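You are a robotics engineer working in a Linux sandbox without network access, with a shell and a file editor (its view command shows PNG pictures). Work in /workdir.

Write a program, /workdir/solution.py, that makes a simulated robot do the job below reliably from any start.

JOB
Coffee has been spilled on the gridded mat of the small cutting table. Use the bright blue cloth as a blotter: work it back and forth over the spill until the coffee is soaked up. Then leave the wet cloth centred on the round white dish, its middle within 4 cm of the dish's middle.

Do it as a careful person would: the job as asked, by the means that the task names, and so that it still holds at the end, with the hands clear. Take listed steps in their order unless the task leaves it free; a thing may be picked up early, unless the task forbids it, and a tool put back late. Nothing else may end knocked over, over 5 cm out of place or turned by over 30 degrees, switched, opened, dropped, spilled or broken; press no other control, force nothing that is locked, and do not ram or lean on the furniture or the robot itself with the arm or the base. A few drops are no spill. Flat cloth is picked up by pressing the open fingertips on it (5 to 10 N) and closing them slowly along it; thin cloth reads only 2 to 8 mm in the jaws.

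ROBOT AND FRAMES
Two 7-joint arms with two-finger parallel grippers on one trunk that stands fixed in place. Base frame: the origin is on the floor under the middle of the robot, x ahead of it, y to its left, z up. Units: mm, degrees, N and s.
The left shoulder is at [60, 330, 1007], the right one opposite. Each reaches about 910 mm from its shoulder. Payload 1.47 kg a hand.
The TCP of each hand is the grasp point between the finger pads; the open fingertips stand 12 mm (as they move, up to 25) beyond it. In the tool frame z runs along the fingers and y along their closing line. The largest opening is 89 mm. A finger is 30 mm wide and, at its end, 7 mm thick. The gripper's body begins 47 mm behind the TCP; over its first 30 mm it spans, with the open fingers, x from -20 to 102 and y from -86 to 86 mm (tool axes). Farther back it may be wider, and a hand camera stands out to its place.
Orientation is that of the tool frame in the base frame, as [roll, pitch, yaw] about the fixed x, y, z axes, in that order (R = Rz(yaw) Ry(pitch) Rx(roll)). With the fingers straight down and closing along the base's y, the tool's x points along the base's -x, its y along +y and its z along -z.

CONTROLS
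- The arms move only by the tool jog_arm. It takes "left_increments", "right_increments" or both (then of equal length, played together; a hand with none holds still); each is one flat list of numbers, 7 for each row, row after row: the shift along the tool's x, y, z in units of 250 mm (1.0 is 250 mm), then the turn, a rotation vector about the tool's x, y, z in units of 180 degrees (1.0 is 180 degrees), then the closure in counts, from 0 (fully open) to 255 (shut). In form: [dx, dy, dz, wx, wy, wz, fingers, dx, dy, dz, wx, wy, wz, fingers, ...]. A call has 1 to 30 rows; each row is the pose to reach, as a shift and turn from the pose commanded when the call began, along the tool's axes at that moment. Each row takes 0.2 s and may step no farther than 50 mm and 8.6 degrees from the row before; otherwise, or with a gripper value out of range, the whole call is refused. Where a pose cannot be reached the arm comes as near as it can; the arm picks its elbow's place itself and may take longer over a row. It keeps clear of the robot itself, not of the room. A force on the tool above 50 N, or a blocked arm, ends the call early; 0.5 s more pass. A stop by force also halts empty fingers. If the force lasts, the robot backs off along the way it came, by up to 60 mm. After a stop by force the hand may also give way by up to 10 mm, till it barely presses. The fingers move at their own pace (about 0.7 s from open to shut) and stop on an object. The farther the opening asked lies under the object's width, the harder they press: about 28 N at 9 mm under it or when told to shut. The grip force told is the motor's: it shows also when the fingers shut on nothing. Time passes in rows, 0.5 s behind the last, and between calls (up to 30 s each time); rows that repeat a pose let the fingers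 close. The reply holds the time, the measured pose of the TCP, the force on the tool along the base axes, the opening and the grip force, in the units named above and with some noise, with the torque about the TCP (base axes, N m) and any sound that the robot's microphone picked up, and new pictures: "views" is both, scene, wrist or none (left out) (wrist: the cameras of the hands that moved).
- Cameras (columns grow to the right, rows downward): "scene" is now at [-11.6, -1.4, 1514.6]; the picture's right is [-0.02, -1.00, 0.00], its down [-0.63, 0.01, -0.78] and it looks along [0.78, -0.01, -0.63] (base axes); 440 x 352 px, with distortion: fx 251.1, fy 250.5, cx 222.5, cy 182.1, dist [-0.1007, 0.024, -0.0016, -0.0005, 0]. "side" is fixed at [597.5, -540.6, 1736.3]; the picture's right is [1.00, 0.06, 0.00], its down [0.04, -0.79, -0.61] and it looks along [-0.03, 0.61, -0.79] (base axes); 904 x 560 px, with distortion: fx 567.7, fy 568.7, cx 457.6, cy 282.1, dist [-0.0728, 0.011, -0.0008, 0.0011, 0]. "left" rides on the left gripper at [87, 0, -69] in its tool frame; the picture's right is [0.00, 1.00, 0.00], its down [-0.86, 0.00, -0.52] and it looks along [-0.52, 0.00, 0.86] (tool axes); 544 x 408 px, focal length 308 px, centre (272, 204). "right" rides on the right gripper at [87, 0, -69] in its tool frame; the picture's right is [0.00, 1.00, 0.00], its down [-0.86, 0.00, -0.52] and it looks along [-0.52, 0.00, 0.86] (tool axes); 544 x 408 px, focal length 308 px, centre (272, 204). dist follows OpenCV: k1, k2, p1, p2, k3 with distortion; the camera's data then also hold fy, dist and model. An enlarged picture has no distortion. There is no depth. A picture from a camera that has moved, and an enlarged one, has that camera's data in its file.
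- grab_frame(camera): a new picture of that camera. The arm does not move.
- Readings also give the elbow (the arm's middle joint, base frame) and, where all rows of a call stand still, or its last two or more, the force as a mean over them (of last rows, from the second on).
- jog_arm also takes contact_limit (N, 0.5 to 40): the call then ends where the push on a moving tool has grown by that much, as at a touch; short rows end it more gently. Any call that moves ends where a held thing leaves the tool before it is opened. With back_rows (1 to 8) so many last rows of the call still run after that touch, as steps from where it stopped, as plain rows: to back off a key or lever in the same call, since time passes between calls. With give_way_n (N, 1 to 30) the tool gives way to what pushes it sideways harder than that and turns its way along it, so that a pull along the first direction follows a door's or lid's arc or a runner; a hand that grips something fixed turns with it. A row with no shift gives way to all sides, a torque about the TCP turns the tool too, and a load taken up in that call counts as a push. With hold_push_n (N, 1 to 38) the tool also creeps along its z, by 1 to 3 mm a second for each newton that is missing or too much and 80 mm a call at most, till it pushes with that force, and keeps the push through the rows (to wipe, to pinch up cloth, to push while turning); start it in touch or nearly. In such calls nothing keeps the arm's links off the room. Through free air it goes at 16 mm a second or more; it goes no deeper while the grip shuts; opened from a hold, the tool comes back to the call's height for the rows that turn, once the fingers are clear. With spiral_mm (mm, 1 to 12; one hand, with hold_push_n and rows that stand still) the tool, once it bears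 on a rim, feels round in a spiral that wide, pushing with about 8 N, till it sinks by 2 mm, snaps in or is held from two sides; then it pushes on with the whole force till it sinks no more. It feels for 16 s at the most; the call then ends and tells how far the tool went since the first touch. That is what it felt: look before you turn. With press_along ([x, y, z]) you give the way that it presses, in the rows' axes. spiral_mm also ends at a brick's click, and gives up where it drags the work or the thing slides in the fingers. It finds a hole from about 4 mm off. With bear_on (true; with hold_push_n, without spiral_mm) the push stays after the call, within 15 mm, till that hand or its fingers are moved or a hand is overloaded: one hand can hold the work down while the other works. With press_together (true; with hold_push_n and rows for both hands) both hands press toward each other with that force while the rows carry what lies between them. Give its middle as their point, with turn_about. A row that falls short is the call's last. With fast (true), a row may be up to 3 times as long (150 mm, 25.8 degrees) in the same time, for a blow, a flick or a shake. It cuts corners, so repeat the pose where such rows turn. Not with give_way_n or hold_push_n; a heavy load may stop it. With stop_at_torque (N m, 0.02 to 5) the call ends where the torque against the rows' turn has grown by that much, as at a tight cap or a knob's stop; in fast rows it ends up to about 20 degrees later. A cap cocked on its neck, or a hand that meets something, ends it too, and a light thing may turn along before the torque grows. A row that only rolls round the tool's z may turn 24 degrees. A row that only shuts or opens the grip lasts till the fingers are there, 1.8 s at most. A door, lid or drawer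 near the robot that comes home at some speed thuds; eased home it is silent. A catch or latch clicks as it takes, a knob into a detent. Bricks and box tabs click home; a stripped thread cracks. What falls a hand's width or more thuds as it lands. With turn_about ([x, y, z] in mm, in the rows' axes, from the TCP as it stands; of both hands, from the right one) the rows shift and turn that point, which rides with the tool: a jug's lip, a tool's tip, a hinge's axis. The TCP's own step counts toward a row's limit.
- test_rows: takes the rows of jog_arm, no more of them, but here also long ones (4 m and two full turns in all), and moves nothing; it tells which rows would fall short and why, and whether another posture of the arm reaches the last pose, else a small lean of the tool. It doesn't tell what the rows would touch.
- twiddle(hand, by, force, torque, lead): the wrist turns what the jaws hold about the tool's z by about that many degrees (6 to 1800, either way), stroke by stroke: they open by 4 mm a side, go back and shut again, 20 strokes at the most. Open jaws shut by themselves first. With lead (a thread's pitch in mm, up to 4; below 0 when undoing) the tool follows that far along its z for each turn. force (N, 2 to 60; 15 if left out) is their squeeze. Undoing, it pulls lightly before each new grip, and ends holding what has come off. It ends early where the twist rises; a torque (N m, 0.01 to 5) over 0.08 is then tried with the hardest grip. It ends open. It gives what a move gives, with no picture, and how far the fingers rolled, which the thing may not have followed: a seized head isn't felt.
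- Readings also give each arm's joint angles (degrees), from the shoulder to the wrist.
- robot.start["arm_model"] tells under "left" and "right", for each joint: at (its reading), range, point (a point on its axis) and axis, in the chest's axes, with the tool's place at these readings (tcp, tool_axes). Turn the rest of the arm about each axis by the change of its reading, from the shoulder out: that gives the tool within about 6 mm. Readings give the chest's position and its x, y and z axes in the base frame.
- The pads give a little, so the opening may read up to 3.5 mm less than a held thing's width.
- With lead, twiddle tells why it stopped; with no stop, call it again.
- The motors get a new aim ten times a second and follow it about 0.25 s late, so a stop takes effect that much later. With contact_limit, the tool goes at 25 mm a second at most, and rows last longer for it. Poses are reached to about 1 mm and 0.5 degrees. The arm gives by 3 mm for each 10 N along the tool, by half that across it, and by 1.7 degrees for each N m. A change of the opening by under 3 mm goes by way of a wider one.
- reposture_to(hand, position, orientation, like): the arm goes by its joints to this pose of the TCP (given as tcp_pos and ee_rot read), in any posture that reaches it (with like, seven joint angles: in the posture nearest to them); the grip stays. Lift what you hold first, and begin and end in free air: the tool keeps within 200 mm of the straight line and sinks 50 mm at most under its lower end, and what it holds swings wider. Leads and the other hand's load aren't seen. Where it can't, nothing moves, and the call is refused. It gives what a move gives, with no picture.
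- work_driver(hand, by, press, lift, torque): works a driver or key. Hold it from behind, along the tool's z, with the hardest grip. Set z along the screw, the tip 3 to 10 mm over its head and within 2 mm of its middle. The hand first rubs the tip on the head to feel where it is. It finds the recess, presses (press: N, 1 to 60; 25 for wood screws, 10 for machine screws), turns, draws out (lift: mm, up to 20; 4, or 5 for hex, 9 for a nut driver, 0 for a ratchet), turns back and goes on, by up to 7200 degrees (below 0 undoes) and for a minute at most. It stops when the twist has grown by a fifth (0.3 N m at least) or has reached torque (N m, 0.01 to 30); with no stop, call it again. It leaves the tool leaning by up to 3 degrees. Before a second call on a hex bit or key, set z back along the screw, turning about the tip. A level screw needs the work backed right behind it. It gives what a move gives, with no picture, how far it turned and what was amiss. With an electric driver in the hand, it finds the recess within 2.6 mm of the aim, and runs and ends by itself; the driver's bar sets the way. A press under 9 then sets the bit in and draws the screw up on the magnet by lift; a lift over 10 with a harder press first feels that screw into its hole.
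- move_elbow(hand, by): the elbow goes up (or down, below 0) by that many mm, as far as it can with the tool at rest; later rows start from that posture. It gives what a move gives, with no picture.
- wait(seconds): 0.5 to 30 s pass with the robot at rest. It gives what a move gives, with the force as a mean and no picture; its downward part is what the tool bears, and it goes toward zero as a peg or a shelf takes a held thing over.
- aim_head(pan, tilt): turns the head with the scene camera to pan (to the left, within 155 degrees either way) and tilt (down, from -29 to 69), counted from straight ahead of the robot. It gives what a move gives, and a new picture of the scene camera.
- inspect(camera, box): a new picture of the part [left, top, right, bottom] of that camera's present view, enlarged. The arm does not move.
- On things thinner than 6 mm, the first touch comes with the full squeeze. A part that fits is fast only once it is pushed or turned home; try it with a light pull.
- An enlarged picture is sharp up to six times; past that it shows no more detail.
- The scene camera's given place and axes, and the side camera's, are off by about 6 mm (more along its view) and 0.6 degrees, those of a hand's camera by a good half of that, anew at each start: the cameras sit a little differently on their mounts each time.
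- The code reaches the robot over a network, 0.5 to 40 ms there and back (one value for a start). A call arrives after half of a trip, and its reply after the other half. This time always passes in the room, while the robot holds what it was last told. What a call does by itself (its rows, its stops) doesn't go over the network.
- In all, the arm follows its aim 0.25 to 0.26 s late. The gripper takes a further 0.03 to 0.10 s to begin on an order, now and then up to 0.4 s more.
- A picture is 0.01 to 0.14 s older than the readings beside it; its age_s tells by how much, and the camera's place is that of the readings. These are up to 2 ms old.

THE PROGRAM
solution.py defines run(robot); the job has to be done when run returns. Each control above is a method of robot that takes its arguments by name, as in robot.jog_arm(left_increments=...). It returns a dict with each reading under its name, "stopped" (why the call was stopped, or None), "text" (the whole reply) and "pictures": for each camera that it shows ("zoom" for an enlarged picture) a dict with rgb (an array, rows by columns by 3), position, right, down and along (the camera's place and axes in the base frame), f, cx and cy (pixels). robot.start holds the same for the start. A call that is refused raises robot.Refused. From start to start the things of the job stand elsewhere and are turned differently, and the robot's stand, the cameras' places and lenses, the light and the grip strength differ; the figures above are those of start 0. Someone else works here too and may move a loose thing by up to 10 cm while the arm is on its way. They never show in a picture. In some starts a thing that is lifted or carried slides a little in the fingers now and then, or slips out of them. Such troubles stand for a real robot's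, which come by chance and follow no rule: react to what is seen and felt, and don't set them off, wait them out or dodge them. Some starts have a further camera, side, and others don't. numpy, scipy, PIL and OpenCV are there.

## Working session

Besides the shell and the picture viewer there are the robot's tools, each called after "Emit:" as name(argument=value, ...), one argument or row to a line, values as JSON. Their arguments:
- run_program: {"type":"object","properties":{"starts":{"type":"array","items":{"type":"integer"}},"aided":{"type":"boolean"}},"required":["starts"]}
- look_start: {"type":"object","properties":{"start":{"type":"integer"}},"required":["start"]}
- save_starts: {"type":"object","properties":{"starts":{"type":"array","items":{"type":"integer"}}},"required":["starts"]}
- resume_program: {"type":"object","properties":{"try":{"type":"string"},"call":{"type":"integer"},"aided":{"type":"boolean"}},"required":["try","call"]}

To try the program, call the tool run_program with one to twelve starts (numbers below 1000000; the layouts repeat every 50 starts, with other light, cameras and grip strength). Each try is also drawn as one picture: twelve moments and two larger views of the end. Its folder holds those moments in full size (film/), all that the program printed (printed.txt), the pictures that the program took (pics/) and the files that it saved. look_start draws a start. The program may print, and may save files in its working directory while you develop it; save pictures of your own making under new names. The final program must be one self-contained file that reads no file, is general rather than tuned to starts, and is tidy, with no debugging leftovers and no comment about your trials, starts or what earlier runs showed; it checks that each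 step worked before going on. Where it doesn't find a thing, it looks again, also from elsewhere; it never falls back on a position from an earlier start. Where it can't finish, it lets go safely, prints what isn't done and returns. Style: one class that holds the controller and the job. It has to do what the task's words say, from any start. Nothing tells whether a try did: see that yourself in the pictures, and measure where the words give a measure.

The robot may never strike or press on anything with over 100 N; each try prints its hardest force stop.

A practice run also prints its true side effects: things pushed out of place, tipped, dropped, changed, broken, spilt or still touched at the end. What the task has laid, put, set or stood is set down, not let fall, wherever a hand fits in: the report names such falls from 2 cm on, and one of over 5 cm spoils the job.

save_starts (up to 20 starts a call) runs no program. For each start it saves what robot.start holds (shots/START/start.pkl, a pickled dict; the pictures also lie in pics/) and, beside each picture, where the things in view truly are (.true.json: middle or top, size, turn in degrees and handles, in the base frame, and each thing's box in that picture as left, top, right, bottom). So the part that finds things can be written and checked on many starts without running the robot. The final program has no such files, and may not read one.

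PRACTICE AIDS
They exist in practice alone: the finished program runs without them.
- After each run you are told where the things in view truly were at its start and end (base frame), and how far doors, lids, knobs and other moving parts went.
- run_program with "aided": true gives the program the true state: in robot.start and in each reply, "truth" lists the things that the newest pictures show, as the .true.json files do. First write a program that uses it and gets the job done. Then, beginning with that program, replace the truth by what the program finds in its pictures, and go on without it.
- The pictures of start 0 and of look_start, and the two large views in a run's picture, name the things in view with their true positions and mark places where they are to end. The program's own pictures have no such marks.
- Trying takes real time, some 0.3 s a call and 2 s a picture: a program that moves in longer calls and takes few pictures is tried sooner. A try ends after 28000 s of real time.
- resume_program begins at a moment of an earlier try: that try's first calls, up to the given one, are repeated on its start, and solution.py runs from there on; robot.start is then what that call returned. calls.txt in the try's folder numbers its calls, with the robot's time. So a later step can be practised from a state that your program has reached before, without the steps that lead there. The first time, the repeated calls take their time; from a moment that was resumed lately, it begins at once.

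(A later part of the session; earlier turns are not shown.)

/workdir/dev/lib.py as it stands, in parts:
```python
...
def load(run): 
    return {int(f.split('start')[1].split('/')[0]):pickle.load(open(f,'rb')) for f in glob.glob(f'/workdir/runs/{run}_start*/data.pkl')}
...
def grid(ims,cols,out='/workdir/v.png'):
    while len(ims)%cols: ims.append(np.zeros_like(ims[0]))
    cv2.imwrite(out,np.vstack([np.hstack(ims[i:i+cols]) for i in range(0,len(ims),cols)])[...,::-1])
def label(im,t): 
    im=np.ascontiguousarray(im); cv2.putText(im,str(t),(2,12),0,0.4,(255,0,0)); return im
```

```bash
cd /workdir && cat -n dev/main.py
```

```text
     1	"""Blot up the coffee with the blue cloth, then leave the cloth centred on the white dish.
     2	
     3	The left hand does the work, turned so that its camera is on the side away from
     4	the robot. Lengths are in mm, angles in degrees, places in the base frame.
     5	"""
     6	import cv2
     7	import numpy as np
     8	from scipy.signal import fftconvolve
     9	from scipy.spatial.transform import Rotation
    10	
    11	UP = np.array([0.0, 0.0, 1.0])
    12	
    13	
    14	class CoffeeBlotter:
    15	    # The hand.
    16	    FULL_OPENING = 89.0
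    17	    NARROW_OPENING = 36.0       # fits inside the dish
    18	    SHUT = 255
    19	    EMPTY_WIDTH = 1.0           # shut jaws read less than this without the cloth
    20	    TIP_OPEN, TIP_SHUT = 12.0, 25.0
    21	    FINGER_HALF_WIDTH, FINGER_THICKNESS = 15.0, 13.0
    22	    UNDERSIDE = ((-24, 51, -48), (-57, 18, -83), (-57, 18, -120), (-8, 86, -70))  # x, half y, z
    23	    STRETCH_MARGIN = 12.0
    24	
    25	    # The dish.
    26	    DISH_RADIUS, DISH_HEIGHT = 52.0, 35.0
    27	    DISH_MOUTH_RADII = (41.0, 42.5, 44.0)
    28	    DISH_MOVED = 15.0           # two sightings farther apart than this are not of the same place
    29	
    30	    # The job.
    31	    LOOKOUTS = ((600, 230, 1220, 45), (680, 150, 1200, 32), (560, 100, 1240, 40),
    32	                (660, 300, 1200, 32), (520, 380, 1240, 45), (520, -20, 1260, 45))  # x, y, z, lean
    33	    VIEW_HEIGHT = 280.0
    34	    CARRY_HEIGHT = 190.0
    35	    PINCH_PUSH, WIPE_PUSH = 7.0, 3.0
    36	    WIPE_RANGE = 115.0          # how far from the spill's middle coffee is looked for
    37	    FEW_DROPS = 200             # mm2 of coffee that are not worth taking the cloth up again for
    38	    OFF_MIDDLE = 25.0           # the cloth is set down anew if it ends farther off than this
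    39	    LONG_HANG = 85.0            # a cloth whose middle hangs lower than this is held by its edge
    40	    MAX_ROUNDS, MAX_REGRIPS, MAX_PLACINGS, MAX_SETBACKS = 9, 3, 4, 8
    41	
    42	    def __init__(self, robot):
    43	        self.robot = robot
    44	        self.state = robot.start
    45	        self.grip = 0
    46	        self.read_arm_model()
    47	        self.table = None           # height of the mat
    48	        self.spill = None           # middle of the spill
    49	        self.coffee = None          # spots that still need wiping
    50	        self.cloth = None           # where the cloth was last known to be
    51	        self.dish = None            # middle of the dish, on the mat
    52	        self.head_picture = None
    53	        self.head_shift = np.zeros(3)
    54	        self.rounds = self.regrips = self.placings = 0
    55	        self.cloth_flat = True
    56	        self.cloth_on_dish = False
    57	
    58	    # ---------------------------------------------------------------- the job
    59	
    60	    def do_job(self):
    61	        try:
    62	            self.survey()
    63	            self.work()
    64	        except (RuntimeError, self.robot.Refused) as trouble:
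    65	            print(f"Stopped: {trouble}")
    66	            self.let_go()
    67	        soaked_up = self.coffee is not None and not len(self.coffee)
    68	        if not soaked_up:
    69	            print("Not done: the coffee is not all soaked up.")
    70	        if not self.cloth_on_dish:
    71	            print("Not done: the cloth is not centred on the dish.")
    72	        if soaked_up and self.cloth_on_dish:
    73	            print("Done: the coffee is soaked up and the cloth lies centred on the dish.")
    74	
    75	    def work(self):
    76	        """Take the next step that is due, until the cloth lies on the dish."""
    77	        setbacks = 0
    78	        while not self.cloth_on_dish:
    79	            if self.placings >= self.MAX_PLACINGS:
    80	                raise RuntimeError("the cloth does not stay in the middle of the dish")
    81	            try:
    82	                self.next_step()
    83	            except (RuntimeError, self.robot.Refused) as trouble:
    84	                setbacks += 1
    85	                if setbacks > self.MAX_SETBACKS:
    86	                    raise
    87	                print(f"Trying again: {trouble}")
    88	
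    89	    def next_step(self):
    90	        self.rise()
    91	        if not self.feels_cloth():
    92	            self.pick_up_cloth()
    93	        self.hold_aside()
    94	        if self.cloth_hang() > self.LONG_HANG and self.regrips < self.MAX_REGRIPS:
    95	            self.regrips += 1
    96	            print("The cloth hangs by its edge: laying it down to take it by the middle.")
    97	            self.lay_on_mat()
    98	            return
    99	        if self.rounds:
   100	            self.coffee = self.coffee_left()
   101	        if len(self.coffee) and self.rounds < self.MAX_ROUNDS:
   102	            self.wipe()
   103	        else:
   104	            self.set_on_dish()
   105	            self.check_end()
   106	
   107	    def survey(self):
   108	        """Find the mat's height, the spill, the cloth and the dish."""
   109	        # The wrist has room for this turn only by way of the camera facing right.
   110	        self.move([420, 230, 1200], self.attitude(-90, 0))
   111	        sightings = []
   112	        for x, y, z, lean in self.LOOKOUTS:
   113	            picture = self.move([x, y, z], self.attitude(0, lean), look=True)
   114	            puddle = self.puddle_mask(picture)
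   115	            if puddle is None:
   116	                continue
   117	            sightings.append((picture["position"], self.middle_ray(picture, puddle)))
   118	            self.spill = self.cross_rays(sightings)
   119	            if self.spill is not None:
   120	                break
   121	        else:
   122	            raise RuntimeError("no spill is to be seen")
   123	        self.table = self.spill[2]
   124	        self.coffee = self.on_plane(picture, puddle, self.table)
   125	        self.aim_head_at_spill()
   126	        self.cloth = self.spill.copy()
   127	        cloth = self.cloth_in(picture)
   128	        if cloth is not None:
   129	            self.cloth = cloth.mean(axis=0)
   130	        self.dish = self.dish_in(picture, self.spill, 330)
   131	        if self.dish is None:
   132	            self.search_dish()
   133	        print(f"Spill at {self.spill.round()}, dish at {self.dish.round()}.")
   134	
   135	    def aim_head_at_spill(self):
   136	        """Point the head at the spill, and match its view to the hand camera's."""
   137	        way = self.spill - self.robot.start["pictures"]["scene"]["position"]
   138	        self.state = self.robot.aim_head(
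   139	            pan=float(np.degrees(np.arctan2(way[1], way[0]))),
   140	            tilt=float(np.degrees(np.arctan2(-way[2], np.hypot(way[0], way[1])))))
   141	        self.head_picture = self.state["pictures"]["scene"]
   142	        picture = self.zoom(self.spill, 135)
   143	        puddle = self.puddle_mask(picture)
   144	        if puddle is not None:
   145	            shift = self.spill - self.plane_middle(picture, puddle, self.table)
   146	            if np.linalg.norm(shift) < 50:
   147	                self.head_shift = shift
   148	
   149	    # -------------------------------------------------------- taking the cloth
   150	
   151	    def pick_up_cloth(self):
   152	        self.set_opening(self.FULL_OPENING)
   153	        picture, cloth = self.search_cloth()
   154	        self.note_dish(self.covered_dish_in(picture))
   155	        spot, heading, lean, opening = self.plan_pinch(picture, cloth)
   156	        turn = self.attitude(heading, lean)
   157	        touch = spot + UP * self.tip_drop(turn, self.TIP_OPEN)
   158	        back = -turn.apply([0, 0, 1])
   159	        self.move(self.within_reach(touch + 80 * back + 40 * UP, heading, lean), turn)
   160	        self.set_opening(opening)
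   161	        near = self.within_reach(touch + 15 * back + 50 * UP, heading, lean)
   162	        self.expect_unmoved(picture, self.move(near, turn, step=25, look=True))
   163	        self.move(touch + (20 if self.cloth_flat else 44) * UP, turn, step=20)
   164	        if not self.feel_down(60, 3.0):
   165	            raise RuntimeError("the fingers met nothing where the cloth should lie")
   166	        felt = self.pose()[0][2] - self.tip_drop(turn, self.TIP_OPEN) - 1.0
   167	        if felt > self.table + 24:
   168	            raise RuntimeError("the fingers met something above the mat")
   169	        if self.cloth_flat:
   170	            self.expect_unmoved(picture, self.hand_picture())
   171	            self.set_table(felt)
   172	        self.cloth_flat = False
   173	        grips = [self.grip] * 2 + list(np.linspace(self.grip, self.SHUT, 18)) + [self.SHUT] * 3
   174	        self.press([self.pose()[0]] * len(grips), self.PINCH_PUSH, grips)
   175	        if not self.feels_cloth():
   176	            raise RuntimeError("the fingers shut on nothing")
   177	        self.rise()
   178	
   179	    def search_cloth(self):
   180	        """Look down on the whole cloth; return that picture and the cloth's spots."""
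   181	        for place in self.search_places(self.cloth):
   182	            for _ in range(3):
   183	                picture = self.look_down(place)
   184	                cloth = self.cloth_in(picture)
   185	                if cloth is None:
   186	                    break
   187	                self.cloth = cloth.mean(axis=0)
   188	                if self.apart(self.cloth, place) < 50:
   189	                    return picture, cloth
   190	                place = self.cloth
   191	        raise RuntimeError("the cloth is not to be seen")
   192	
   193	    def plan_pinch(self, picture, cloth):
   194	        """The pinch nearest the cloth's middle that is in reach and spares the dish."""
   195	        middle = cloth.mean(axis=0)
   196	        half = 200
   197	        view, seen = self.top_view(picture, middle, self.table, half)
   198	        blue = self.cloth_colour(view) & seen
   199	        firm = cv2.morphologyEx((blue | self.mat_colour(view)).astype(np.uint8), cv2.MORPH_CLOSE,
   200	                                np.ones((11, 11), np.uint8)) > 0
   201	
   202	        def share(mask, points):
   203	            cells = np.clip(np.round(points[:, :2] - middle[:2]).astype(int) + half, 0, 2 * half)
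   204	            return mask[cells[:, 0], cells[:, 1]].mean()
   205	
   206	        steps = np.arange(-100.0, 101.0, 8.0) + 4.0
   207	        options = [(np.hypot(dx, dy) + 0.25 * abs(swing) + extra, middle + [dx, dy, 0], swing, opening)
   208	                   for dx in steps for dy in steps for swing in (0, -30, 30, -60, 60, -85, 85)
   209	                   for opening, extra in ((self.FULL_OPENING, 0), (self.NARROW_OPENING, 25))]
   210	        options.append((self.apart(middle, self.dish) + 10, self.dish, 0, self.NARROW_OPENING))
   211	        for steepest in (40, 54):
   212	            for _, spot, swing, opening in sorted(options, key=lambda option: option[0]):
   213	                heading = self.heading_to(spot) + swing
   214	                along, across = self.level_axes(heading)
   215	                line = spot + np.outer(np.linspace(-0.5, 0.5, 13) * opening, across)
   216	                swept = np.vstack([line - 12 * along, line, line + 12 * along])
   217	                if share(blue, swept) < 0.5:
   218	                    continue
   219	                lean = self.least_lean(spot + 20 * UP, heading, 10, steepest)
   220	                if lean is None:
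   221	                    continue
   222	                if spot is self.dish or (share(firm, swept) > 0.95
   223	                                         and self.spares_dish(spot, self.attitude(heading, lean), opening)):
   224	                    return spot, heading, lean, opening
   225	        raise RuntimeError("the cloth lies where the hand cannot take it")
   226	
   227	    def spares_dish(self, spot, turn, opening):
   228	        """Whether the hand, with its fingertips on the mat at that spot, is clear of the dish."""
   229	        span = opening / 2 + self.FINGER_THICKNESS
   230	        edges = [(x, span, z) for x in (-16, 16) for z in (12, -10, -30)] + list(self.UNDERSIDE)
   231	        outline = [(x, y, z) for x, half, z in edges for y in np.linspace(-half, half, 7)]
   232	        points = spot + UP * self.tip_drop(turn, self.TIP_OPEN) + turn.apply(outline)
   233	        low = points[points[:, 2] < self.table + self.DISH_HEIGHT + 6]
   234	        return np.linalg.norm((low - self.dish)[:, :2], axis=1).min() > self.DISH_RADIUS + 10
   235	
   236	    def expect_unmoved(self, before, now):
   237	        """Raise if the cloth no longer lies where the earlier picture showed it."""
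   238	        for raised in (0,) if self.cloth_flat else (0, 12, 24, 36, 48):
   239	            old, old_seen = self.top_view(before, self.cloth, self.table + raised, 220)
   240	            new, new_seen = self.top_view(now, self.cloth, self.table + raised, 220)
   241	            both = old_seen & new_seen & ~self.hand_colour(old) & ~self.hand_colour(new)
   242	            was, lies = (np.argwhere(self.cloth_colour(view) & both) for view in (old, new))
   243	            if len(was) < 500 or (len(lies) > 0.4 * len(was) and self.apart(was.mean(axis=0), lies.mean(axis=0)) < 16):
   244	                return
   245	        raise RuntimeError("the cloth has been moved")
   246	
   247	    def feels_cloth(self):
   248	        return self.grip == self.SHUT and self.state["left_grip_width"] > self.EMPTY_WIDTH
   249	
   250	    def expect_cloth(self):
   251	        """Raise if the cloth has left the fingers; it then lies about under them."""
   252	        self.cloth = self.on_mat(self.pose()[0])
   253	        if not self.feels_cloth():
   254	            raise RuntimeError("the cloth has slipped out of the fingers")
   255	
   256	    def cloth_hang(self):
   257	        """How far the middle of the held cloth hangs under the TCP, as the head sees it."""
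   258	        tcp, turn = self.pose()
   259	        picture = self.zoom(tcp - 80 * UP, 190)
   260	        blue = self.cloth_colour(picture["rgb"])
   261	        tips, depth = self.project(picture, tcp + turn.apply([0, 0, self.TIP_SHUT]))
   262	        pixels = np.argwhere(self.largest_part(blue, 4))[:, ::-1]
   263	        if not len(pixels) or np.linalg.norm(pixels - tips, axis=1).min() * depth / picture["f"] > 45:
   264	            self.set_opening(self.FULL_OPENING)
   265	            raise RuntimeError("no cloth is to be seen in the fingers")
   266	        ray = self.rays(picture, pixels.mean(axis=0))
   267	        way = tcp - picture["position"]
   268	        return way[2] - ray[2] * (way[:2] @ way[:2]) / (ray[:2] @ way[:2])
   269	
   270	    def lay_on_mat(self):
   271	        """Lay the held cloth out on the spill's place, drawing it along as it comes down."""
< truncated lines 273-501 >
...wrist_offset
   501	        return np.hypot(lengthwise, crosswise) < self.arm_length - self.STRETCH_MARGIN
   502	
   503	    def least_lean(self, point, heading, least, most):
   504	        return next((lean for lean in range(least, most + 1) if self.reaches(point, heading, lean)), None)
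   505	
   506	    def upright_for(self, points, least):
   507	        """The most upright attitude, facing the first point, in which all the points are in reach."""
   508	        heading = self.heading_to(points[0])
   509	        return self.attitude(heading, max(self.least_lean(point, heading, least, 45) or 45 for point in points))
   510	
   511	    def within_reach(self, point, heading, lean):
   512	        """The point, drawn toward the shoulder as far as that lean needs."""
   513	        inward = -5 * self.level_axes(self.heading_to(point))[0]
   514	        for _ in range(100):
   515	            if self.reaches(point, heading, lean):
   516	                break
   517	            point = point + inward
   518	        return point
   519	
   520	    def jog(self, poses, grips=None, **options):
   521	        """Play poses, given in the base frame, as the rows of one call."""
   522	        here, facing = self.pose()
   523	        grips = [self.grip] * len(poses) if grips is None else grips
   524	        rows = []
   525	        for (point, turn), grip in zip(poses, grips):
   526	            rows += [*facing.inv().apply(point - here) / 250, *(facing.inv() * turn).as_rotvec() / np.pi, round(grip)]
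   527	        self.state = self.robot.jog_arm(left_increments=[float(value) for value in rows], **options)
   528	        self.grip = round(grips[-1])
   529	
   530	    def move(self, point, turn, step=40.0, look=False):
   531	        """Go straight to a pose, easing in and out; with look, return the hand's picture there."""
   532	        point = np.array(point, float)
   533	        for _ in range(5):
   534	            here, facing = self.pose()
   535	            swing = (facing.inv() * turn).as_rotvec()
   536	            needed = np.pi / 2 * max(np.linalg.norm(point - here) / step, np.degrees(np.linalg.norm(swing)) / 8)
   537	            count = int(np.clip(np.ceil(needed), 1, 29))
   538	            part = count / max(needed, count)
   539	            shares = part * (1 - np.cos(np.pi * np.r_[1:count + 1, count] / count)) / 2
   540	            self.jog([(here + s * (point - here), facing * Rotation.from_rotvec(s * swing)) for s in shares],
   541	                     **({"views": "wrist"} if look and part == 1 else {}))
   542	            self.expect_no_stop()
   543	            if part == 1:
   544	                break
   545	        if np.linalg.norm(self.pose()[0] - point) > 15:
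   546	            raise RuntimeError("the arm fell short of its aim")
   547	        return self.state["pictures"]["left"] if look else None
   548	
   549	    def expect_no_stop(self):
   550	        if self.state["stopped"]:
   551	            if self.grip == self.SHUT:
   552	                self.expect_cloth()
   553	            raise RuntimeError(self.state["stopped"])
   554	
   555	    def hover(self, point, look=False):
   556	        heading = self.heading_to(point)
   557	        lean = self.least_lean(point, heading, 15, 35) or 35
   558	        return self.move(self.within_reach(point, heading, lean), self.attitude(heading, lean), look=look)
   559	
   560	    def rise(self):
   561	        """Lift the hand to carrying height, drawing it in where the arm is too short."""
   562	        here, turn = self.pose()
   563	        if here[2] < self.table + self.CARRY_HEIGHT - 5:
   564	            _, pitch, heading = turn.as_euler("xyz", degrees=True)
   565	            self.move(self.within_reach(self.on_mat(here) + self.CARRY_HEIGHT * UP, heading, -pitch), turn, step=25)
   566	
   567	    def look_down(self, place):
   568	        """A picture from above with that place a little over its middle, clear of the fingers."""
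   569	        self.rise()
   570	        heading = self.heading_to(place)
   571	        wanted = self.on_mat(place) - 100 * self.level_axes(heading)[0] + self.VIEW_HEIGHT * UP
   572	        point = self.within_reach(wanted, heading, 30)
   573	        lean = 30 + np.degrees(np.arctan2(self.apart(point, wanted), self.VIEW_HEIGHT + 100))
   574	        return self.move(point, self.attitude(heading, min(lean, 55)), look=True)
   575	
   576	    def feel_down(self, depth, force):
   577	        """Sink by that depth at most; tell whether the hand touched something."""
   578	        here, turn = self.pose()
   579	        self.jog([(here - sunk * UP, turn) for sunk in np.arange(4, depth + 1, 4)], contact_limit=force)
   580	        return bool(self.state["stopped"])
   581	
   582	    def press(self, points, force, grips=None):
   583	        """Go through the points while pushing down on the mat with that force."""
   584	        turn = self.pose()[1]
   585	        self.jog([(point, turn) for point in points], grips, hold_push_n=force,
   586	                 press_along=[float(value) for value in turn.inv().apply(-UP)])
   587	
   588	    def set_opening(self, width, rows=2):
   589	        counts = self.SHUT * (1 - width / self.FULL_OPENING)
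   590	        if round(counts) != self.grip:
   591	            self.jog([self.pose()] * rows, list(np.linspace(self.grip, counts, rows + 1)[1:]))
   592	
   593	    def release(self, width):
   594	        self.set_opening(width, rows=3)
   595	        self.rise()
   596	
   597	    # ---------------------------------------------------------------- pictures
   598	
   599	    def hand_picture(self):
   600	        return self.robot.grab_frame(camera="left")["pictures"]["left"]
   601	
   602	    def zoom(self, point, radius):
   603	        """The head camera's enlarged view of that radius round a point."""
   604	        whole = self.head_picture
   605	        rows, columns = whole["rgb"].shape[:2]
   606	        half = whole["f"] * radius / np.linalg.norm(point - whole["position"]) * np.array([1.0, rows / columns])
   607	        middle = np.clip(self.project(whole, point - self.head_shift)[0], half, [columns, rows] - half)
   608	        box = [int(round(value)) for value in (*(middle - half), *(middle + half))]
   609	        picture = self.robot.inspect(camera="scene", box=box)["pictures"]["zoom"]
   610	        return {**picture, "position": picture["position"] + self.head_shift}
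   611	
   612	    @staticmethod
   613	    def project(picture, points):
   614	        """Pixels of points (lens distortion aside), and their depths."""
   615	        way = points - picture["position"]
   616	        depth = way @ picture["along"]
   617	        flat = np.stack([way @ picture["right"], way @ picture["down"]], axis=-1)
   618	        return picture["f"] * flat / np.maximum(depth, 1.0)[..., None] + [picture["cx"], picture["cy"]], depth
   619	
   620	    @staticmethod
   621	    def rays(picture, pixels):
   622	        flat = (pixels - [picture["cx"], picture["cy"]]) / picture["f"]
   623	        return picture["along"] + flat @ np.array([picture["right"], picture["down"]])
   624	
   625	    def middle_ray(self, picture, mask):
   626	        """The ray to the middle of a level patch, scaled to sink by 1."""
   627	        rays = self.rays(picture, np.argwhere(mask)[:, ::-1])
   628	        return np.average(rays / -rays[:, 2:], axis=0, weights=np.abs(rays[:, 2]) ** -3)
   629	
   630	    def plane_middle(self, picture, mask, height):
   631	        return picture["position"] + self.middle_ray(picture, mask) * (picture["position"][2] - height)
   632	
   633	    def on_plane(self, picture, mask, height):
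   634	        rays = self.rays(picture, np.argwhere(mask)[:, ::-1])
   635	        return picture["position"] + rays / -rays[:, 2:] * (picture["position"][2] - height)
   636	
   637	    @staticmethod
   638	    def cross_rays(sightings):
   639	        """Where the last ray meets an earlier one, or None."""
   640	        eye, ray = sightings[-1]
   641	        for other_eye, other_ray in sightings[:-1]:
   642	            (depth, other_depth), *_ = np.linalg.lstsq(np.c_[ray, -other_ray], other_eye - eye, rcond=None)
   643	            point, other_point = eye + depth * ray, other_eye + other_depth * other_ray
   644	            if (np.linalg.norm(point - other_point) < 8 and np.linalg.norm(ray - other_ray) > 0.15
   645	                    and 200 < depth < 700):
   646	                return (point + other_point) / 2
   647	        return None
   648	
   649	    @staticmethod
   650	    def grid(middle, height, half):
   651	        steps = np.arange(-half, half + 1.0)
   652	        x, y = np.meshgrid(middle[0] + steps, middle[1] + steps, indexing="ij")
   653	        return np.dstack([x, y, np.full_like(x, height)])
   654	
   655	    def top_view(self, picture, middle, height, half):
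   656	        """The picture laid on a level plane, 1 mm a cell (rows along x), and which cells it covers."""
   657	        pixels, depth = self.project(picture, self.grid(middle, height, half))
   658	        rows, columns = picture["rgb"].shape[:2]
   659	        seen = (depth > 1) & np.all((pixels >= 0) & (pixels <= [columns - 1, rows - 1]), axis=2)
   660	        view = cv2.remap(np.ascontiguousarray(picture["rgb"]), pixels.astype(np.float32), None, cv2.INTER_LINEAR,
   661	                         borderMode=cv2.BORDER_REPLICATE)
   662	        return view, seen
   663	
   664	    # ---------------------------------------------------------- finding things
   665	
   666	    @staticmethod
   667	    def grown(mask, by):
   668	        return cv2.dilate(mask.astype(np.uint8), cv2.getStructuringElement(cv2.MORPH_ELLIPSE, (2 * by + 1,) * 2)) > 0
   669	
   670	    @staticmethod
   671	    def large_parts(mask, least):
   672	        _, labels, stats, _ = cv2.connectedComponentsWithStats(mask.astype(np.uint8))
   673	        return mask & (stats[labels, cv2.CC_STAT_AREA] >= least)
   674	
   675	    def largest_part(self, mask, gap):
   676	        """The largest patch of the mask, bridging small gaps."""
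   677	        _, labels = cv2.connectedComponents(self.grown(mask, gap).astype(np.uint8))
   678	        return mask & (labels == np.bincount(labels[mask], minlength=1).argmax())
   679	
   680	    @staticmethod
   681	    def cloth_colour(rgb):
   682	        """Strong blue, or teal where the cloth is wet."""
   683	        red, green, blue = cv2.split(cv2.GaussianBlur(rgb, (0, 0), 1.0).astype(np.float32))
   684	        top = np.maximum(green, blue)
   685	        mask = (red < 0.47 * top) & (top - red > 16) & (green > 1.25 * red) & (blue > 0.75 * green)
   686	        return cv2.morphologyEx(mask.astype(np.uint8), cv2.MORPH_OPEN, np.ones((3, 3), np.uint8)) > 0
   687	
   688	    @staticmethod
   689	    def mat_colour(rgb):
   690	        """Pale and not warm."""
   691	        red, green, blue = cv2.split(rgb.astype(np.float32))
   692	        return (blue > 0.45 * np.percentile(blue, 90)) & (blue > 0.92 * np.maximum(red, green))
   693	
   694	    @staticmethod
   695	    def hand_colour(rgb):
   696	        """The black of the fingers."""
   697	        top = rgb.max(axis=2).astype(int)
   698	        return (top < 75) & (top - rgb.min(axis=2) < 22)
   699	
   700	    def puddle_mask(self, picture):
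   701	        """The largest brown patch with the mat all round it, glare included; or None."""
   702	        rgb = picture["rgb"]
   703	        red, green, blue = cv2.split(cv2.GaussianBlur(rgb, (0, 0), 0.8).astype(np.float32))
   704	        brown = ((red > 1.35 * blue + 8) & (red > 1.1 * green)).astype(np.uint8)
   705	        brown = cv2.morphologyEx(brown, cv2.MORPH_CLOSE, np.ones((7, 7), np.uint8))
   706	        outlines, _ = cv2.findContours(brown, cv2.RETR_EXTERNAL, cv2.CHAIN_APPROX_SIMPLE)
   707	        mat = self.mat_colour(rgb)
   708	        for outline in sorted(outlines, key=cv2.contourArea, reverse=True):
   709	            hull = cv2.convexHull(outline)
   710	            left, top, width, height = cv2.boundingRect(hull)
   711	            inside = left > 2 and top > 2 and left + width < rgb.shape[1] - 2 and top + height < rgb.shape[0] - 2
   712	            if not inside or cv2.contourArea(hull) < 150:
   713	                continue
   714	            patch = cv2.fillConvexPoly(np.zeros_like(brown), hull, 1) > 0
   715	            if mat[self.grown(patch, 9) & ~self.grown(patch, 3)].mean() > 0.8:
   716	                return patch
   717	        return None
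   718	
   719	    def cloth_in(self, picture, raised=5.0):
   720	        """Spots that the cloth covers, taken to lie that high over the mat; or None."""
   721	        half = 450
   722	        view, seen = self.top_view(picture, self.spill, self.table + raised, half)
   723	        blue = self.largest_part(self.cloth_colour(view) & seen, 4)
   724	        return self.grid(self.spill, self.table, half)[blue] if blue.sum() > 1200 else None
   725	
   726	    def covered_dish_in(self, picture):
   727	        """Like dish_in, but near its known place the dish may be half hidden by the cloth."""
   728	        dish = self.dish_in(picture, self.dish, 160)
   729	        return self.dish_in(picture, self.dish, 40, least_shown=0.45) if dish is None else dish
   730	
   731	    def dish_in(self, picture, near, half, least_shown=0.9):
   732	        """The dish's middle on the mat, or None: its mouth is a circle, dark within and bright without."""
   733	        half += 50
   734	        view, seen = self.top_view(picture, near, self.table + self.DISH_HEIGHT, half)
   735	        shown = ~self.grown(~seen | self.cloth_colour(view) | self.hand_colour(view), 4)
   736	        light = cv2.GaussianBlur(np.log(view.mean(axis=2, dtype=np.float32) + 10), (0, 0), 1.2)
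   737	        slope_x, slope_y = np.gradient(light)
   738	        weight = shown / (np.hypot(slope_x, slope_y) + 0.008)
   739	        x, y = np.mgrid[-48:49, -48:49]
   740	        distance = np.hypot(x, y) + 1e-9
   741	        best = np.zeros(light.shape)
   742	        for radius in self.DISH_MOUTH_RADII:
   743	            ring = np.exp(-0.5 * (distance - radius) ** 2)
   744	            ring /= ring.sum()
   745	            outward = -(fftconvolve(slope_x * weight, ring * x / distance, "same")
   746	                        + fftconvolve(slope_y * weight, ring * y / distance, "same"))
   747	            best = np.maximum(best, outward / np.maximum(fftconvolve(shown.astype(float), ring, "same"), least_shown))
   748	        row, column = np.unravel_index(best.argmax(), best.shape)
   749	        self.dish_score = best.max()
   750	        if best.max() < 0.49:
   751	            return None
   752	        return np.array([near[0] + row - half, near[1] + column - half, self.table])
   753	
   754	
   755	def run(robot):
   756	    CoffeeBlotter(robot).do_job()
```

```bash
cd /workdir && cat dev/logger.py && cat dev/lib.py && cat dev/m.py && cat dev/t3.py && ls runs | tail -40
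```

```text
import builtins, sys, time, pickle
_LOG = open('log.txt', 'w')
def print(*a):
    _LOG.write('>>> ' + ' '.join(map(str, a)) + '\n'); _LOG.flush()
    if not str(a[0]).startswith(('Spill at',)): builtins.print(*a)
class Spy:
    def __init__(s, r): s.r = r; s.Refused = r.Refused; s.start = r.start; s.n = 0; s.hook = None; s.data = []; s.tr = {}
    def __getattr__(s, name):
        f = getattr(s.r, name)
        def call(**kw):
            st = []; fr = sys._getframe(1)
            while fr and fr.f_code.co_name not in ('next_step', 'do_job', 'run'):
                st.append(fr.f_code.co_name); fr = fr.f_back
            tag = '<'.join(x for x in st if x != 'jog')
            if s.hook: s.hook(name, kw, tag)
            r = f(**kw); s.n += 1
            for t in r.get('truth', []) or []: s.tr[t['name']] = t
            T = ' '.join(f"{t['name'][:4]}={[int(x) for x in t['centre']]}" for t in r.get('truth', []) or [] if t['name'][:3] in ('blu', 'pin'))
            if 'left_tcp_pos' in r:
                _LOG.write(f"{s.n} [{r['clock']:.0f}] {tag} p={[round(x) for x in r['left_tcp_pos']]} lean={-r['left_ee_rot'][1]:.0f} Fz={r['left_wrist_force'][2]} w={r['left_grip_width']} gf={r['left_grip_force']} {T} {('STOP '+r['stopped'][:90]) if r['stopped'] else ''} {r.get('sound','') or r.get('sounds','')}\n")
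            else: _LOG.write(f"{s.n} {name} {tag} {T}\n")
            _LOG.flush()
            for c, p in (r.get('pictures') or {}).items(): s.data.append(dict(n=s.n, tag=tag, cam=c, pic=p, truth=dict(s.tr)))
            return r
        return call
def run(robot):
    spy = Spy(robot); job = Job(spy) if 'Job' in globals() else CoffeeBlotter(spy)
    try: job.do_job()
    finally: pickle.dump(spy.data, open('data.pkl', 'wb'))
import pickle, glob, numpy as np, cv2
def load(run): 
    return {int(f.split('start')[1].split('/')[0]):pickle.load(open(f,'rb')) for f in glob.glob(f'/workdir/runs/{run}_start*/data.pkl')}
def rect(pic,c,z,half,S=1.0):
    a,b=np.meshgrid(np.arange(half,-half,-1/S),np.arange(half,-half,-1/S))
    W=np.dstack([c[0]+b,c[1]+a,np.full_like(a,z)])-pic['position']; d=W@pic['along']
    u=pic['cx']+pic['f']*(W@pic['right'])/d; v=pic['cy']+pic.get('fy',pic['f'])*(W@pic['down'])/d
    return cv2.remap(pic['rgb'],u.astype('f4'),v.astype('f4'),cv2.INTER_LINEAR)
def grid(ims,cols,out='/workdir/v.png'):
    while len(ims)%cols: ims.append(np.zeros_like(ims[0]))
    cv2.imwrite(out,np.vstack([np.hstack(ims[i:i+cols]) for i in range(0,len(ims),cols)])[...,::-1])
def label(im,t): 
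    im=np.ascontiguousarray(im); cv2.putText(im,str(t),(2,12),0,0.4,(255,0,0)); return im
import sys
from PIL import Image, ImageDraw
out=sys.argv[1]; cols=int(sys.argv[2]); W=int(sys.argv[3]); fs=sys.argv[4:]
ims=[Image.open(f).convert('RGB') for f in fs]
H=int(W*0.75)
M=Image.new('RGB',(W*cols,H*((len(ims)+cols-1)//cols)))
for k,(f,im) in enumerate(zip(fs,ims)):
    s=min(W/im.width,H/im.height); im=im.resize((int(im.width*s),int(im.height*s)),Image.LANCZOS)
    ImageDraw.Draw(im).text((3,3),'/'.join(f.split('/')[-3:]).replace('pics/',''),fill=(255,0,0))
    M.paste(im,((k%cols)*W,(k//cols)*H))
M.save(out)
import sys; sys.path.insert(0,'/workdir/dev')
from lib import *
import main, re
class R: start=pickle.load(open('/workdir/shots/0/start.pkl','rb'))
j=main.CoffeeBlotter(R); out=[]
for run in ('009','010'):
    D=load(run)
    for k in sorted(D):
        o=[]
        for e in D[k][:4]:
            if e['cam']=='scene': continue
            m=j.puddle_mask(e['pic'])
            if m is None: o.append('none'); continue
            ring=j.grown(m,9)&~j.grown(m,3); rgb=e['pic']['rgb']; c=np.median(rgb[ring],axis=0)
            o.append(f"{m.sum()} {j.mat_colour(rgb)[ring].mean():.2f} b/r={c[2]/c[0]:.2f} b/g={c[2]/c[1]:.2f} v={c[2]:.0f}")
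        z=re.search(r'Spill at \[.* (\d+)\.\], dish',open(f'/workdir/runs/{run}_start{k}/log.txt').read()).group(1)
        print(k,z,' | '.join(o))
002_start0
003_start0
004_start0
005_start0
006_start0
007_start0
008_start1
008_start12
008_start13
008_start14
008_start17
008_start2
008_start3
008_start4
008_start5
008_start6
008_start7
008_start9
009_start50
009_start52
009_start58
009_start60
009_start61
009_start65
009_start66
009_start68
010_start101
010_start103
010_start104
010_start105
010_start106
010_start107
010_start109
010_start112
010_start113
010_start114
010_start117
010_start119
```

```bash
cd /workdir && sed -n 268,503p dev/main.py
```

```text
        return way[2] - ray[2] * (way[:2] @ way[:2]) / (ray[:2] @ way[:2])

    def lay_on_mat(self):
        """Lay the held cloth out on the spill's place, drawing it along as it comes down."""
        along, toward, room = self.wiping_axes()
        along = along * np.sign(along @ (self.spill - self.shoulder))
        middle = self.spill + min(0.0, room - 40) * toward
        first, last = middle + 50 * along, middle - 50 * along
        turn = self.upright_for([first + self.CARRY_HEIGHT * UP, last + 60 * UP], 15)
        self.move(first + self.CARRY_HEIGHT * UP, turn)
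        self.move(first + 130 * UP, turn, step=20)
        self.move(last + UP * (self.tip_drop(turn, self.TIP_SHUT) + 10), turn, step=20)
        self.cloth = middle
        self.release(self.FULL_OPENING / 2)

    # ----------------------------------------------------------------- wiping

    def hold_aside(self):
        """Hold the cloth over the mat beyond the spill, where the head sees both, and check the dish."""
        along, across = self.level_axes(self.heading_to(self.spill))
        aside = self.spill + 75 * along - 45 * across + self.CARRY_HEIGHT * UP
        self.hover(aside)
        self.expect_cloth()
        dish = self.dish_by_head()
        if dish is None:
            self.sight_dish()
            self.hover(aside)
            self.expect_cloth()
        elif self.apart(dish, self.dish) > self.DISH_MOVED:
            self.dish = dish

    def coffee_left(self):
        """Spots where the mat still shows drops or a film of coffee."""
        half = int(self.WIPE_RANGE) + 15
        picture = self.zoom(self.spill, 135)
        view, seen = self.top_view(picture, self.spill, self.table, half)
        spots = self.grid(self.spill, self.table, half)
        free = seen & (np.linalg.norm(spots - self.spill, axis=2) < self.WIPE_RANGE)
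        free &= ~self.grown(self.cloth_colour(view) | self.hand_colour(view), 5)
        eye = picture["position"]
        for height in np.linspace(0, self.DISH_HEIGHT, 5):
            shadow = eye + (self.dish + height * UP - eye) * (eye[2] - self.table) / (eye[2] - self.table - height)
            free &= np.linalg.norm(spots - shadow, axis=2) > self.DISH_RADIUS + 12
        if free[half - 30:half + 31, half - 30:half + 31].mean() < 0.5:
            raise RuntimeError("the spill's place is hidden from the head")
        smooth = cv2.GaussianBlur(view.astype(np.float32), (0, 0), 1.0) + 8
        yellow = np.log((smooth[..., 0] + smooth[..., 1]) / (2 * smooth[..., 2]))
        yellow -= np.median(yellow[free])
        drops = self.large_parts(free & (yellow > 0.12), 4)
        film = self.large_parts(free & (yellow > 0.04), 40)
        print(f"After round {self.rounds}: {drops.sum()} mm2 of drops, {film.sum()} mm2 of film.")
        return spots[drops | film]

    def wipe(self):
        """Work the cloth back and forth over the coffee, lane by lane."""
        along, toward, room = self.wiping_axes()
        extent = (self.coffee - self.spill) @ np.c_[along, toward]
        low, high = extent.min(axis=0), extent.max(axis=0)
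        ahead, aside = np.clip((low + high) / 2, -70, 70)
        length, width = np.clip((high - low) / 2, [42, 15], [60, 30])
        lanes = np.minimum(aside + np.linspace(-width, width, 4), room)[::(-1) ** self.rounds]
        stroke = ahead + np.linspace(-length, length, int(np.ceil(length / 7)) + 1)
        path = [(s, lanes[0]) for s in stroke[stroke <= ahead][::-1]]
        path += [(s, lane) for lane in lanes for s in np.r_[stroke, stroke[::-1]]]
        path = self.spill + np.array(path) @ np.array([along, toward])

        above = path[0] + 150 * UP
        turn = self.upright_for([above, *(path + 35 * UP)], 15)
        self.move(above, turn)
        self.expect_cloth()
        self.expect_dish()
        self.move(path[0] + UP * (self.tip_drop(turn, self.TIP_SHUT) + 16), turn, step=25)
        if not self.feel_down(32, 3.0):
            raise RuntimeError("the cloth did not meet the mat")
        self.expect_dish()
        self.rounds += 1
        for part in np.array_split(path, int(np.ceil(len(path) / 30))):
            self.expect_cloth()
            self.press(part + UP * (self.pose()[0][2] - self.table), self.WIPE_PUSH)
            self.expect_no_stop()
        self.rise()

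    def wiping_axes(self):
        """The way of strokes that pass the dish, the way to the dish, and how far the fingers may go that way."""
        way = self.dish - self.spill
        toward, along = self.level_axes(np.degrees(np.arctan2(way[1], way[0])))
        return along, toward, np.linalg.norm(way) - self.DISH_RADIUS - 38

    # ---------------------------------------------------- putting the cloth away

    def set_on_dish(self):
        """Lower the cloth into the dish till the fingertips are under the rim, and let go."""
        self.sight_dish()
        above = self.dish + self.CARRY_HEIGHT * UP
        turn = self.upright_for([above], 10)
        seen_at = self.dish_by_head()
        for point, step in ((above, 25), (self.dish + UP * (self.DISH_HEIGHT + 50), 15)):
            self.move(point, turn, step=step)
            self.expect_cloth()
            self.expect_dish(seen_at)
        self.feel_down(36, 2.0)
        self.expect_cloth()
        self.placings += 1
        self.release(self.NARROW_OPENING)

    def sight_dish(self):
        """Find the dish with the hand camera, holding the cloth over the mat beside it."""
        for beside, ahead in ((130, 30), (160, 0), (140, -40)):
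            along, across = self.level_axes(self.heading_to(self.dish))
            side = np.sign((self.spill - self.dish) @ across) or 1.0
            place = self.dish + side * beside * across + ahead * along + self.CARRY_HEIGHT * UP
            dish = self.dish_in(self.hover(place, look=True), self.dish, 160)
            self.expect_cloth()
            if dish is not None:
                self.dish = dish
                return
            self.note_dish(self.dish_by_head())
        self.search_dish()

    def search_dish(self):
        for place in self.search_places(self.spill if self.dish is None else self.dish):
            dish = self.dish_in(self.look_down(place), place, 280)
            if dish is not None:
                self.note_dish(dish)
                return
        raise RuntimeError("the dish is not to be seen")

    def dish_by_head(self):
        return self.dish_in(self.zoom(self.dish, 200), self.dish, 130)

    def expect_dish(self, seen_at=None):
        """Raise if the head now sees the dish elsewhere than it was."""
        dish = self.dish_by_head()
        if dish is not None and self.apart(dish, self.dish if seen_at is None else seen_at) > self.DISH_MOVED:
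            self.dish = dish
            raise RuntimeError("the dish has been moved")

    def note_dish(self, place):
        if place is not None:
            self.dish = place

    def check_end(self):
        """With the hand clear, measure where the cloth lies and look at the mat once more."""
        self.set_opening(self.FULL_OPENING)
        picture = self.look_down(self.dish)
        self.note_dish(self.covered_dish_in(picture))
        cloth = self.cloth_in(picture, self.DISH_HEIGHT)
        if cloth is None:
            raise RuntimeError("the cloth is not on the dish")
        self.cloth = cloth.mean(axis=0)
        off = self.apart(self.cloth, self.dish)
        print(f"The cloth's middle lies {off:.0f} mm from the dish's.")
        if self.placings == 1 and self.rounds < self.MAX_ROUNDS:
            coffee = self.coffee_left()
            if len(coffee) > self.FEW_DROPS:
                self.coffee = coffee
                raise RuntimeError("there is still coffee on the mat")
        self.cloth_on_dish = off < self.OFF_MIDDLE

    def let_go(self):
        """Put down whatever is held and take the hand clear."""
        if self.table is None:
            return
        try:
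            if self.feels_cloth():
                self.rise()
                self.lay_on_mat()
        except (RuntimeError, self.robot.Refused) as trouble:
            print(f"Could not lay the cloth down: {trouble}")
        try:
            self.set_opening(self.FULL_OPENING)
            self.rise()
        except (RuntimeError, self.robot.Refused) as trouble:
            print(f"Could not take the hand clear: {trouble}")

    # ------------------------------------------------------ places on the mat

    def set_table(self, height):
        self.head_shift[2] += height - self.table
        self.table = height
        for place in (self.spill, self.cloth, self.dish, self.coffee):
            place[..., 2] = height

    def on_mat(self, point):
        return np.array([point[0], point[1], self.table])

    def search_places(self, first):
        around = ((0, 0), (200, 0), (120, 180), (120, -220), (-60, 180), (-60, -220), (330, 0))
        return [first.copy()] + [self.spill + [dx, dy, 0] for dx, dy in around]

    @staticmethod
    def apart(one, other):
        return np.linalg.norm((one - other)[:2])

    # ------------------------------------------------------------------ the arm

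    def read_arm_model(self):
        model = self.state["arm_model"]["left"]
        joints = np.array(model["point"], float)
        shoulder, elbow, wrist, flange = joints[[1, 3, 5, 6]]
        axis = np.array(model["axis"][6], float)
        self.shoulder = np.array(self.state["chest position"]) + shoulder @ np.array(self.state["chest axes"])
        self.arm_length = np.linalg.norm(elbow - shoulder) + np.linalg.norm(wrist - elbow)
        self.hand_length = abs((np.array(model["tcp"]) - wrist) @ axis)
        self.wrist_offset = np.linalg.norm(np.cross(flange - wrist, axis))

    def pose(self):
        return (np.array(self.state["left_tcp_pos"], float),
                Rotation.from_euler("xyz", self.state["left_ee_rot"], degrees=True))

    @staticmethod
    def attitude(heading, lean):
        """Fingers down and leaning toward the heading, the camera on that side."""
        return Rotation.from_euler("xyz", [180, -lean, heading], degrees=True)

    @staticmethod
    def level_axes(heading):
        angle = np.radians(heading)
        return np.array([np.cos(angle), np.sin(angle), 0]), np.array([-np.sin(angle), np.cos(angle), 0])

    def heading_to(self, point):
        way = point - self.shoulder
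        return np.degrees(np.arctan2(way[1], way[0]))

    def tip_drop(self, turn, tip):
        """How far the lowest edge of the fingertips lies under the TCP."""
        return -turn.apply([[-self.FINGER_HALF_WIDTH, 0, tip], [self.FINGER_HALF_WIDTH, 0, tip]])[:, 2].min()

    def reaches(self, point, heading, lean):
        fingers = self.level_axes(heading)[0] * np.sin(np.radians(lean)) - UP * np.cos(np.radians(lean))
        way = point - self.hand_length * fingers - self.shoulder
        lengthwise = way @ fingers
        crosswise = np.linalg.norm(way - lengthwise * fingers) - self.wrist_offset
        return np.hypot(lengthwise, crosswise) < self.arm_length - self.STRETCH_MARGIN

    def least_lean(self, point, heading, least, most):
```

```bash
cd /workdir && cat runs/010_start106/log.txt | head -70; python3 - <<'E'
import sys; sys.path.insert(0,'dev')
from lib import *
D=load('010'); ims=[]
for k in (106,107,114,101):
    for e in D[k][:2]:
        ims.append(label(e['pic']['rgb'].copy(),f"{k} {e['n']}"))
grid(ims,4)
E
```

```text
1 [4] move<survey p=[420, 230, 1200] lean=-0 Fz=0.0 w=88.7 gf=0.1   
2 [9] move<survey p=[600, 230, 1220] lean=45 Fz=0.0 w=88.7 gf=0.0   
3 [11] move<survey p=[680, 149, 1200] lean=32 Fz=-0.2 w=88.7 gf=0.1   
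4 [12] aim_head_at_spill<survey p=[680, 149, 1200] lean=32 Fz=0.2 w=88.7 gf=0.0   
5 inspect zoom<aim_head_at_spill<survey 
>>> Spill at [600.  98. 899.], dish at [629. 246. 899.].
6 [15] move<look_down<search_cloth<pick_up_cloth p=[725, 182, 1179] lean=30 Fz=0.9 w=88.7 gf=0.1   
7 [20] move<pick_up_cloth p=[789, 164, 1019] lean=21 Fz=-0.5 w=88.7 gf=0.0   
8 [21] move<pick_up_cloth p=[814, 161, 978] lean=21 Fz=0.9 w=88.7 gf=0.0   
9 [23] move<pick_up_cloth p=[823, 159, 938] lean=21 Fz=1.4 w=88.7 gf=0.0   
10 [25] feel_down<pick_up_cloth p=[823, 159, 920] lean=21 Fz=0.1 w=88.7 gf=0.4  STOP stopped in row 7 (left hand): the force on the tool changed by as much as was asked; the c 
11 grab_frame hand_picture<pick_up_cloth 
12 [35] press<pick_up_cloth p=[823, 159, 931] lean=21 Fz=7.4 w=5.3 gf=6.4   
13 [38] move<rise<pick_up_cloth p=[765, 174, 1085] lean=21 Fz=-0.3 w=5.3 gf=6.6   
14 [40] move<hover<hold_aside p=[651, 27, 1092] lean=15 Fz=0.0 w=2.2 gf=28.1   
15 inspect zoom<hold_aside 
16 inspect zoom<cloth_hang 
17 [42] move<wipe p=[594, 73, 1053] lean=15 Fz=0.2 w=2.2 gf=27.6   
18 [44] move<wipe p=[595, 72, 946] lean=15 Fz=-0.2 w=2.2 gf=27.8   
19 [46] feel_down<wipe p=[595, 72, 933] lean=15 Fz=1.7 w=2.2 gf=28.1  STOP stopped in row 6 (left hand): the force on the tool changed by as much as was asked; the c 
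20 [52] press<wipe p=[609, 86, 932] lean=15 Fz=3.1 w=2.2 gf=28.1   
21 [59] press<wipe p=[645, 114, 932] lean=15 Fz=2.5 w=2.2 gf=28.2   
22 [62] move<rise<wipe p=[645, 114, 1092] lean=15 Fz=0.6 w=2.2 gf=27.8   
23 [63] move<hover<hold_aside p=[652, 25, 1091] lean=15 Fz=-0.2 w=2.2 gf=27.8   
24 inspect zoom<hold_aside 
25 inspect zoom<cloth_hang 
26 inspect zoom<coffee_left 
>>> After round 1: 143 mm2 of drops, 2962 mm2 of film.
27 [65] move<wipe p=[592, 119, 1053] lean=15 Fz=0.0 w=2.2 gf=28.4   
28 [67] move<wipe p=[593, 118, 945] lean=15 Fz=-0.5 w=2.2 gf=27.9   
29 [69] feel_down<wipe p=[592, 117, 932] lean=15 Fz=1.1 w=2.2 gf=27.9  STOP stopped in row 5 (left hand): the force on the tool changed by as much as was asked; the c 
30 [75] press<wipe p=[601, 95, 931] lean=15 Fz=1.8 w=2.2 gf=27.9   
31 [81] press<wipe p=[530, 88, 931] lean=15 Fz=4.0 w=2.2 gf=28.3   
32 [87] press<wipe p=[634, 48, 931] lean=15 Fz=2.3 w=2.2 gf=28.1   
33 [90] move<rise<wipe p=[634, 48, 1091] lean=15 Fz=-0.3 w=2.2 gf=27.8   
34 [91] move<hover<hold_aside p=[651, 27, 1093] lean=15 Fz=0.0 w=2.2 gf=28.8   
35 inspect zoom<hold_aside 
36 inspect zoom<cloth_hang 
37 inspect zoom<coffee_left 
>>> After round 2: 0 mm2 of drops, 0 mm2 of film.
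38 [93] move<hover<sight_dish<set_on_dish p=[612, 123, 1092] lean=15 Fz=-0.1 w=2.2 gf=27.8   
39 inspect zoom<set_on_dish 
40 [96] move<set_on_dish p=[626, 244, 1091] lean=10 Fz=-0.7 w=2.2 gf=28.3   
41 inspect zoom<expect_dish<set_on_dish 
42 [99] move<set_on_dish p=[628, 244, 987] lean=10 Fz=-0.1 w=2.2 gf=28.3   
43 inspect zoom<expect_dish<set_on_dish 
44 [101] feel_down<set_on_dish p=[627, 244, 952] lean=10 Fz=0.2 w=2.2 gf=28.1   
45 [104] set_opening<release<set_on_dish p=[627, 244, 952] lean=10 Fz=1.0 w=35.9 gf=0.0   
46 [107] move<rise<release<set_on_dish p=[627, 244, 1092] lean=10 Fz=0.5 w=35.9 gf=0.1   
47 [108] set_opening<check_end p=[627, 244, 1092] lean=10 Fz=0.5 w=88.6 gf=0.1   
48 [110] move<look_down<check_end p=[528, 259, 1182] lean=30 Fz=-0.7 w=88.6 gf=0.1   
>>> The cloth's middle lies 6 mm from the dish's.
>>> Done: the coffee is soaked up and the cloth lies centred on the dish.
```

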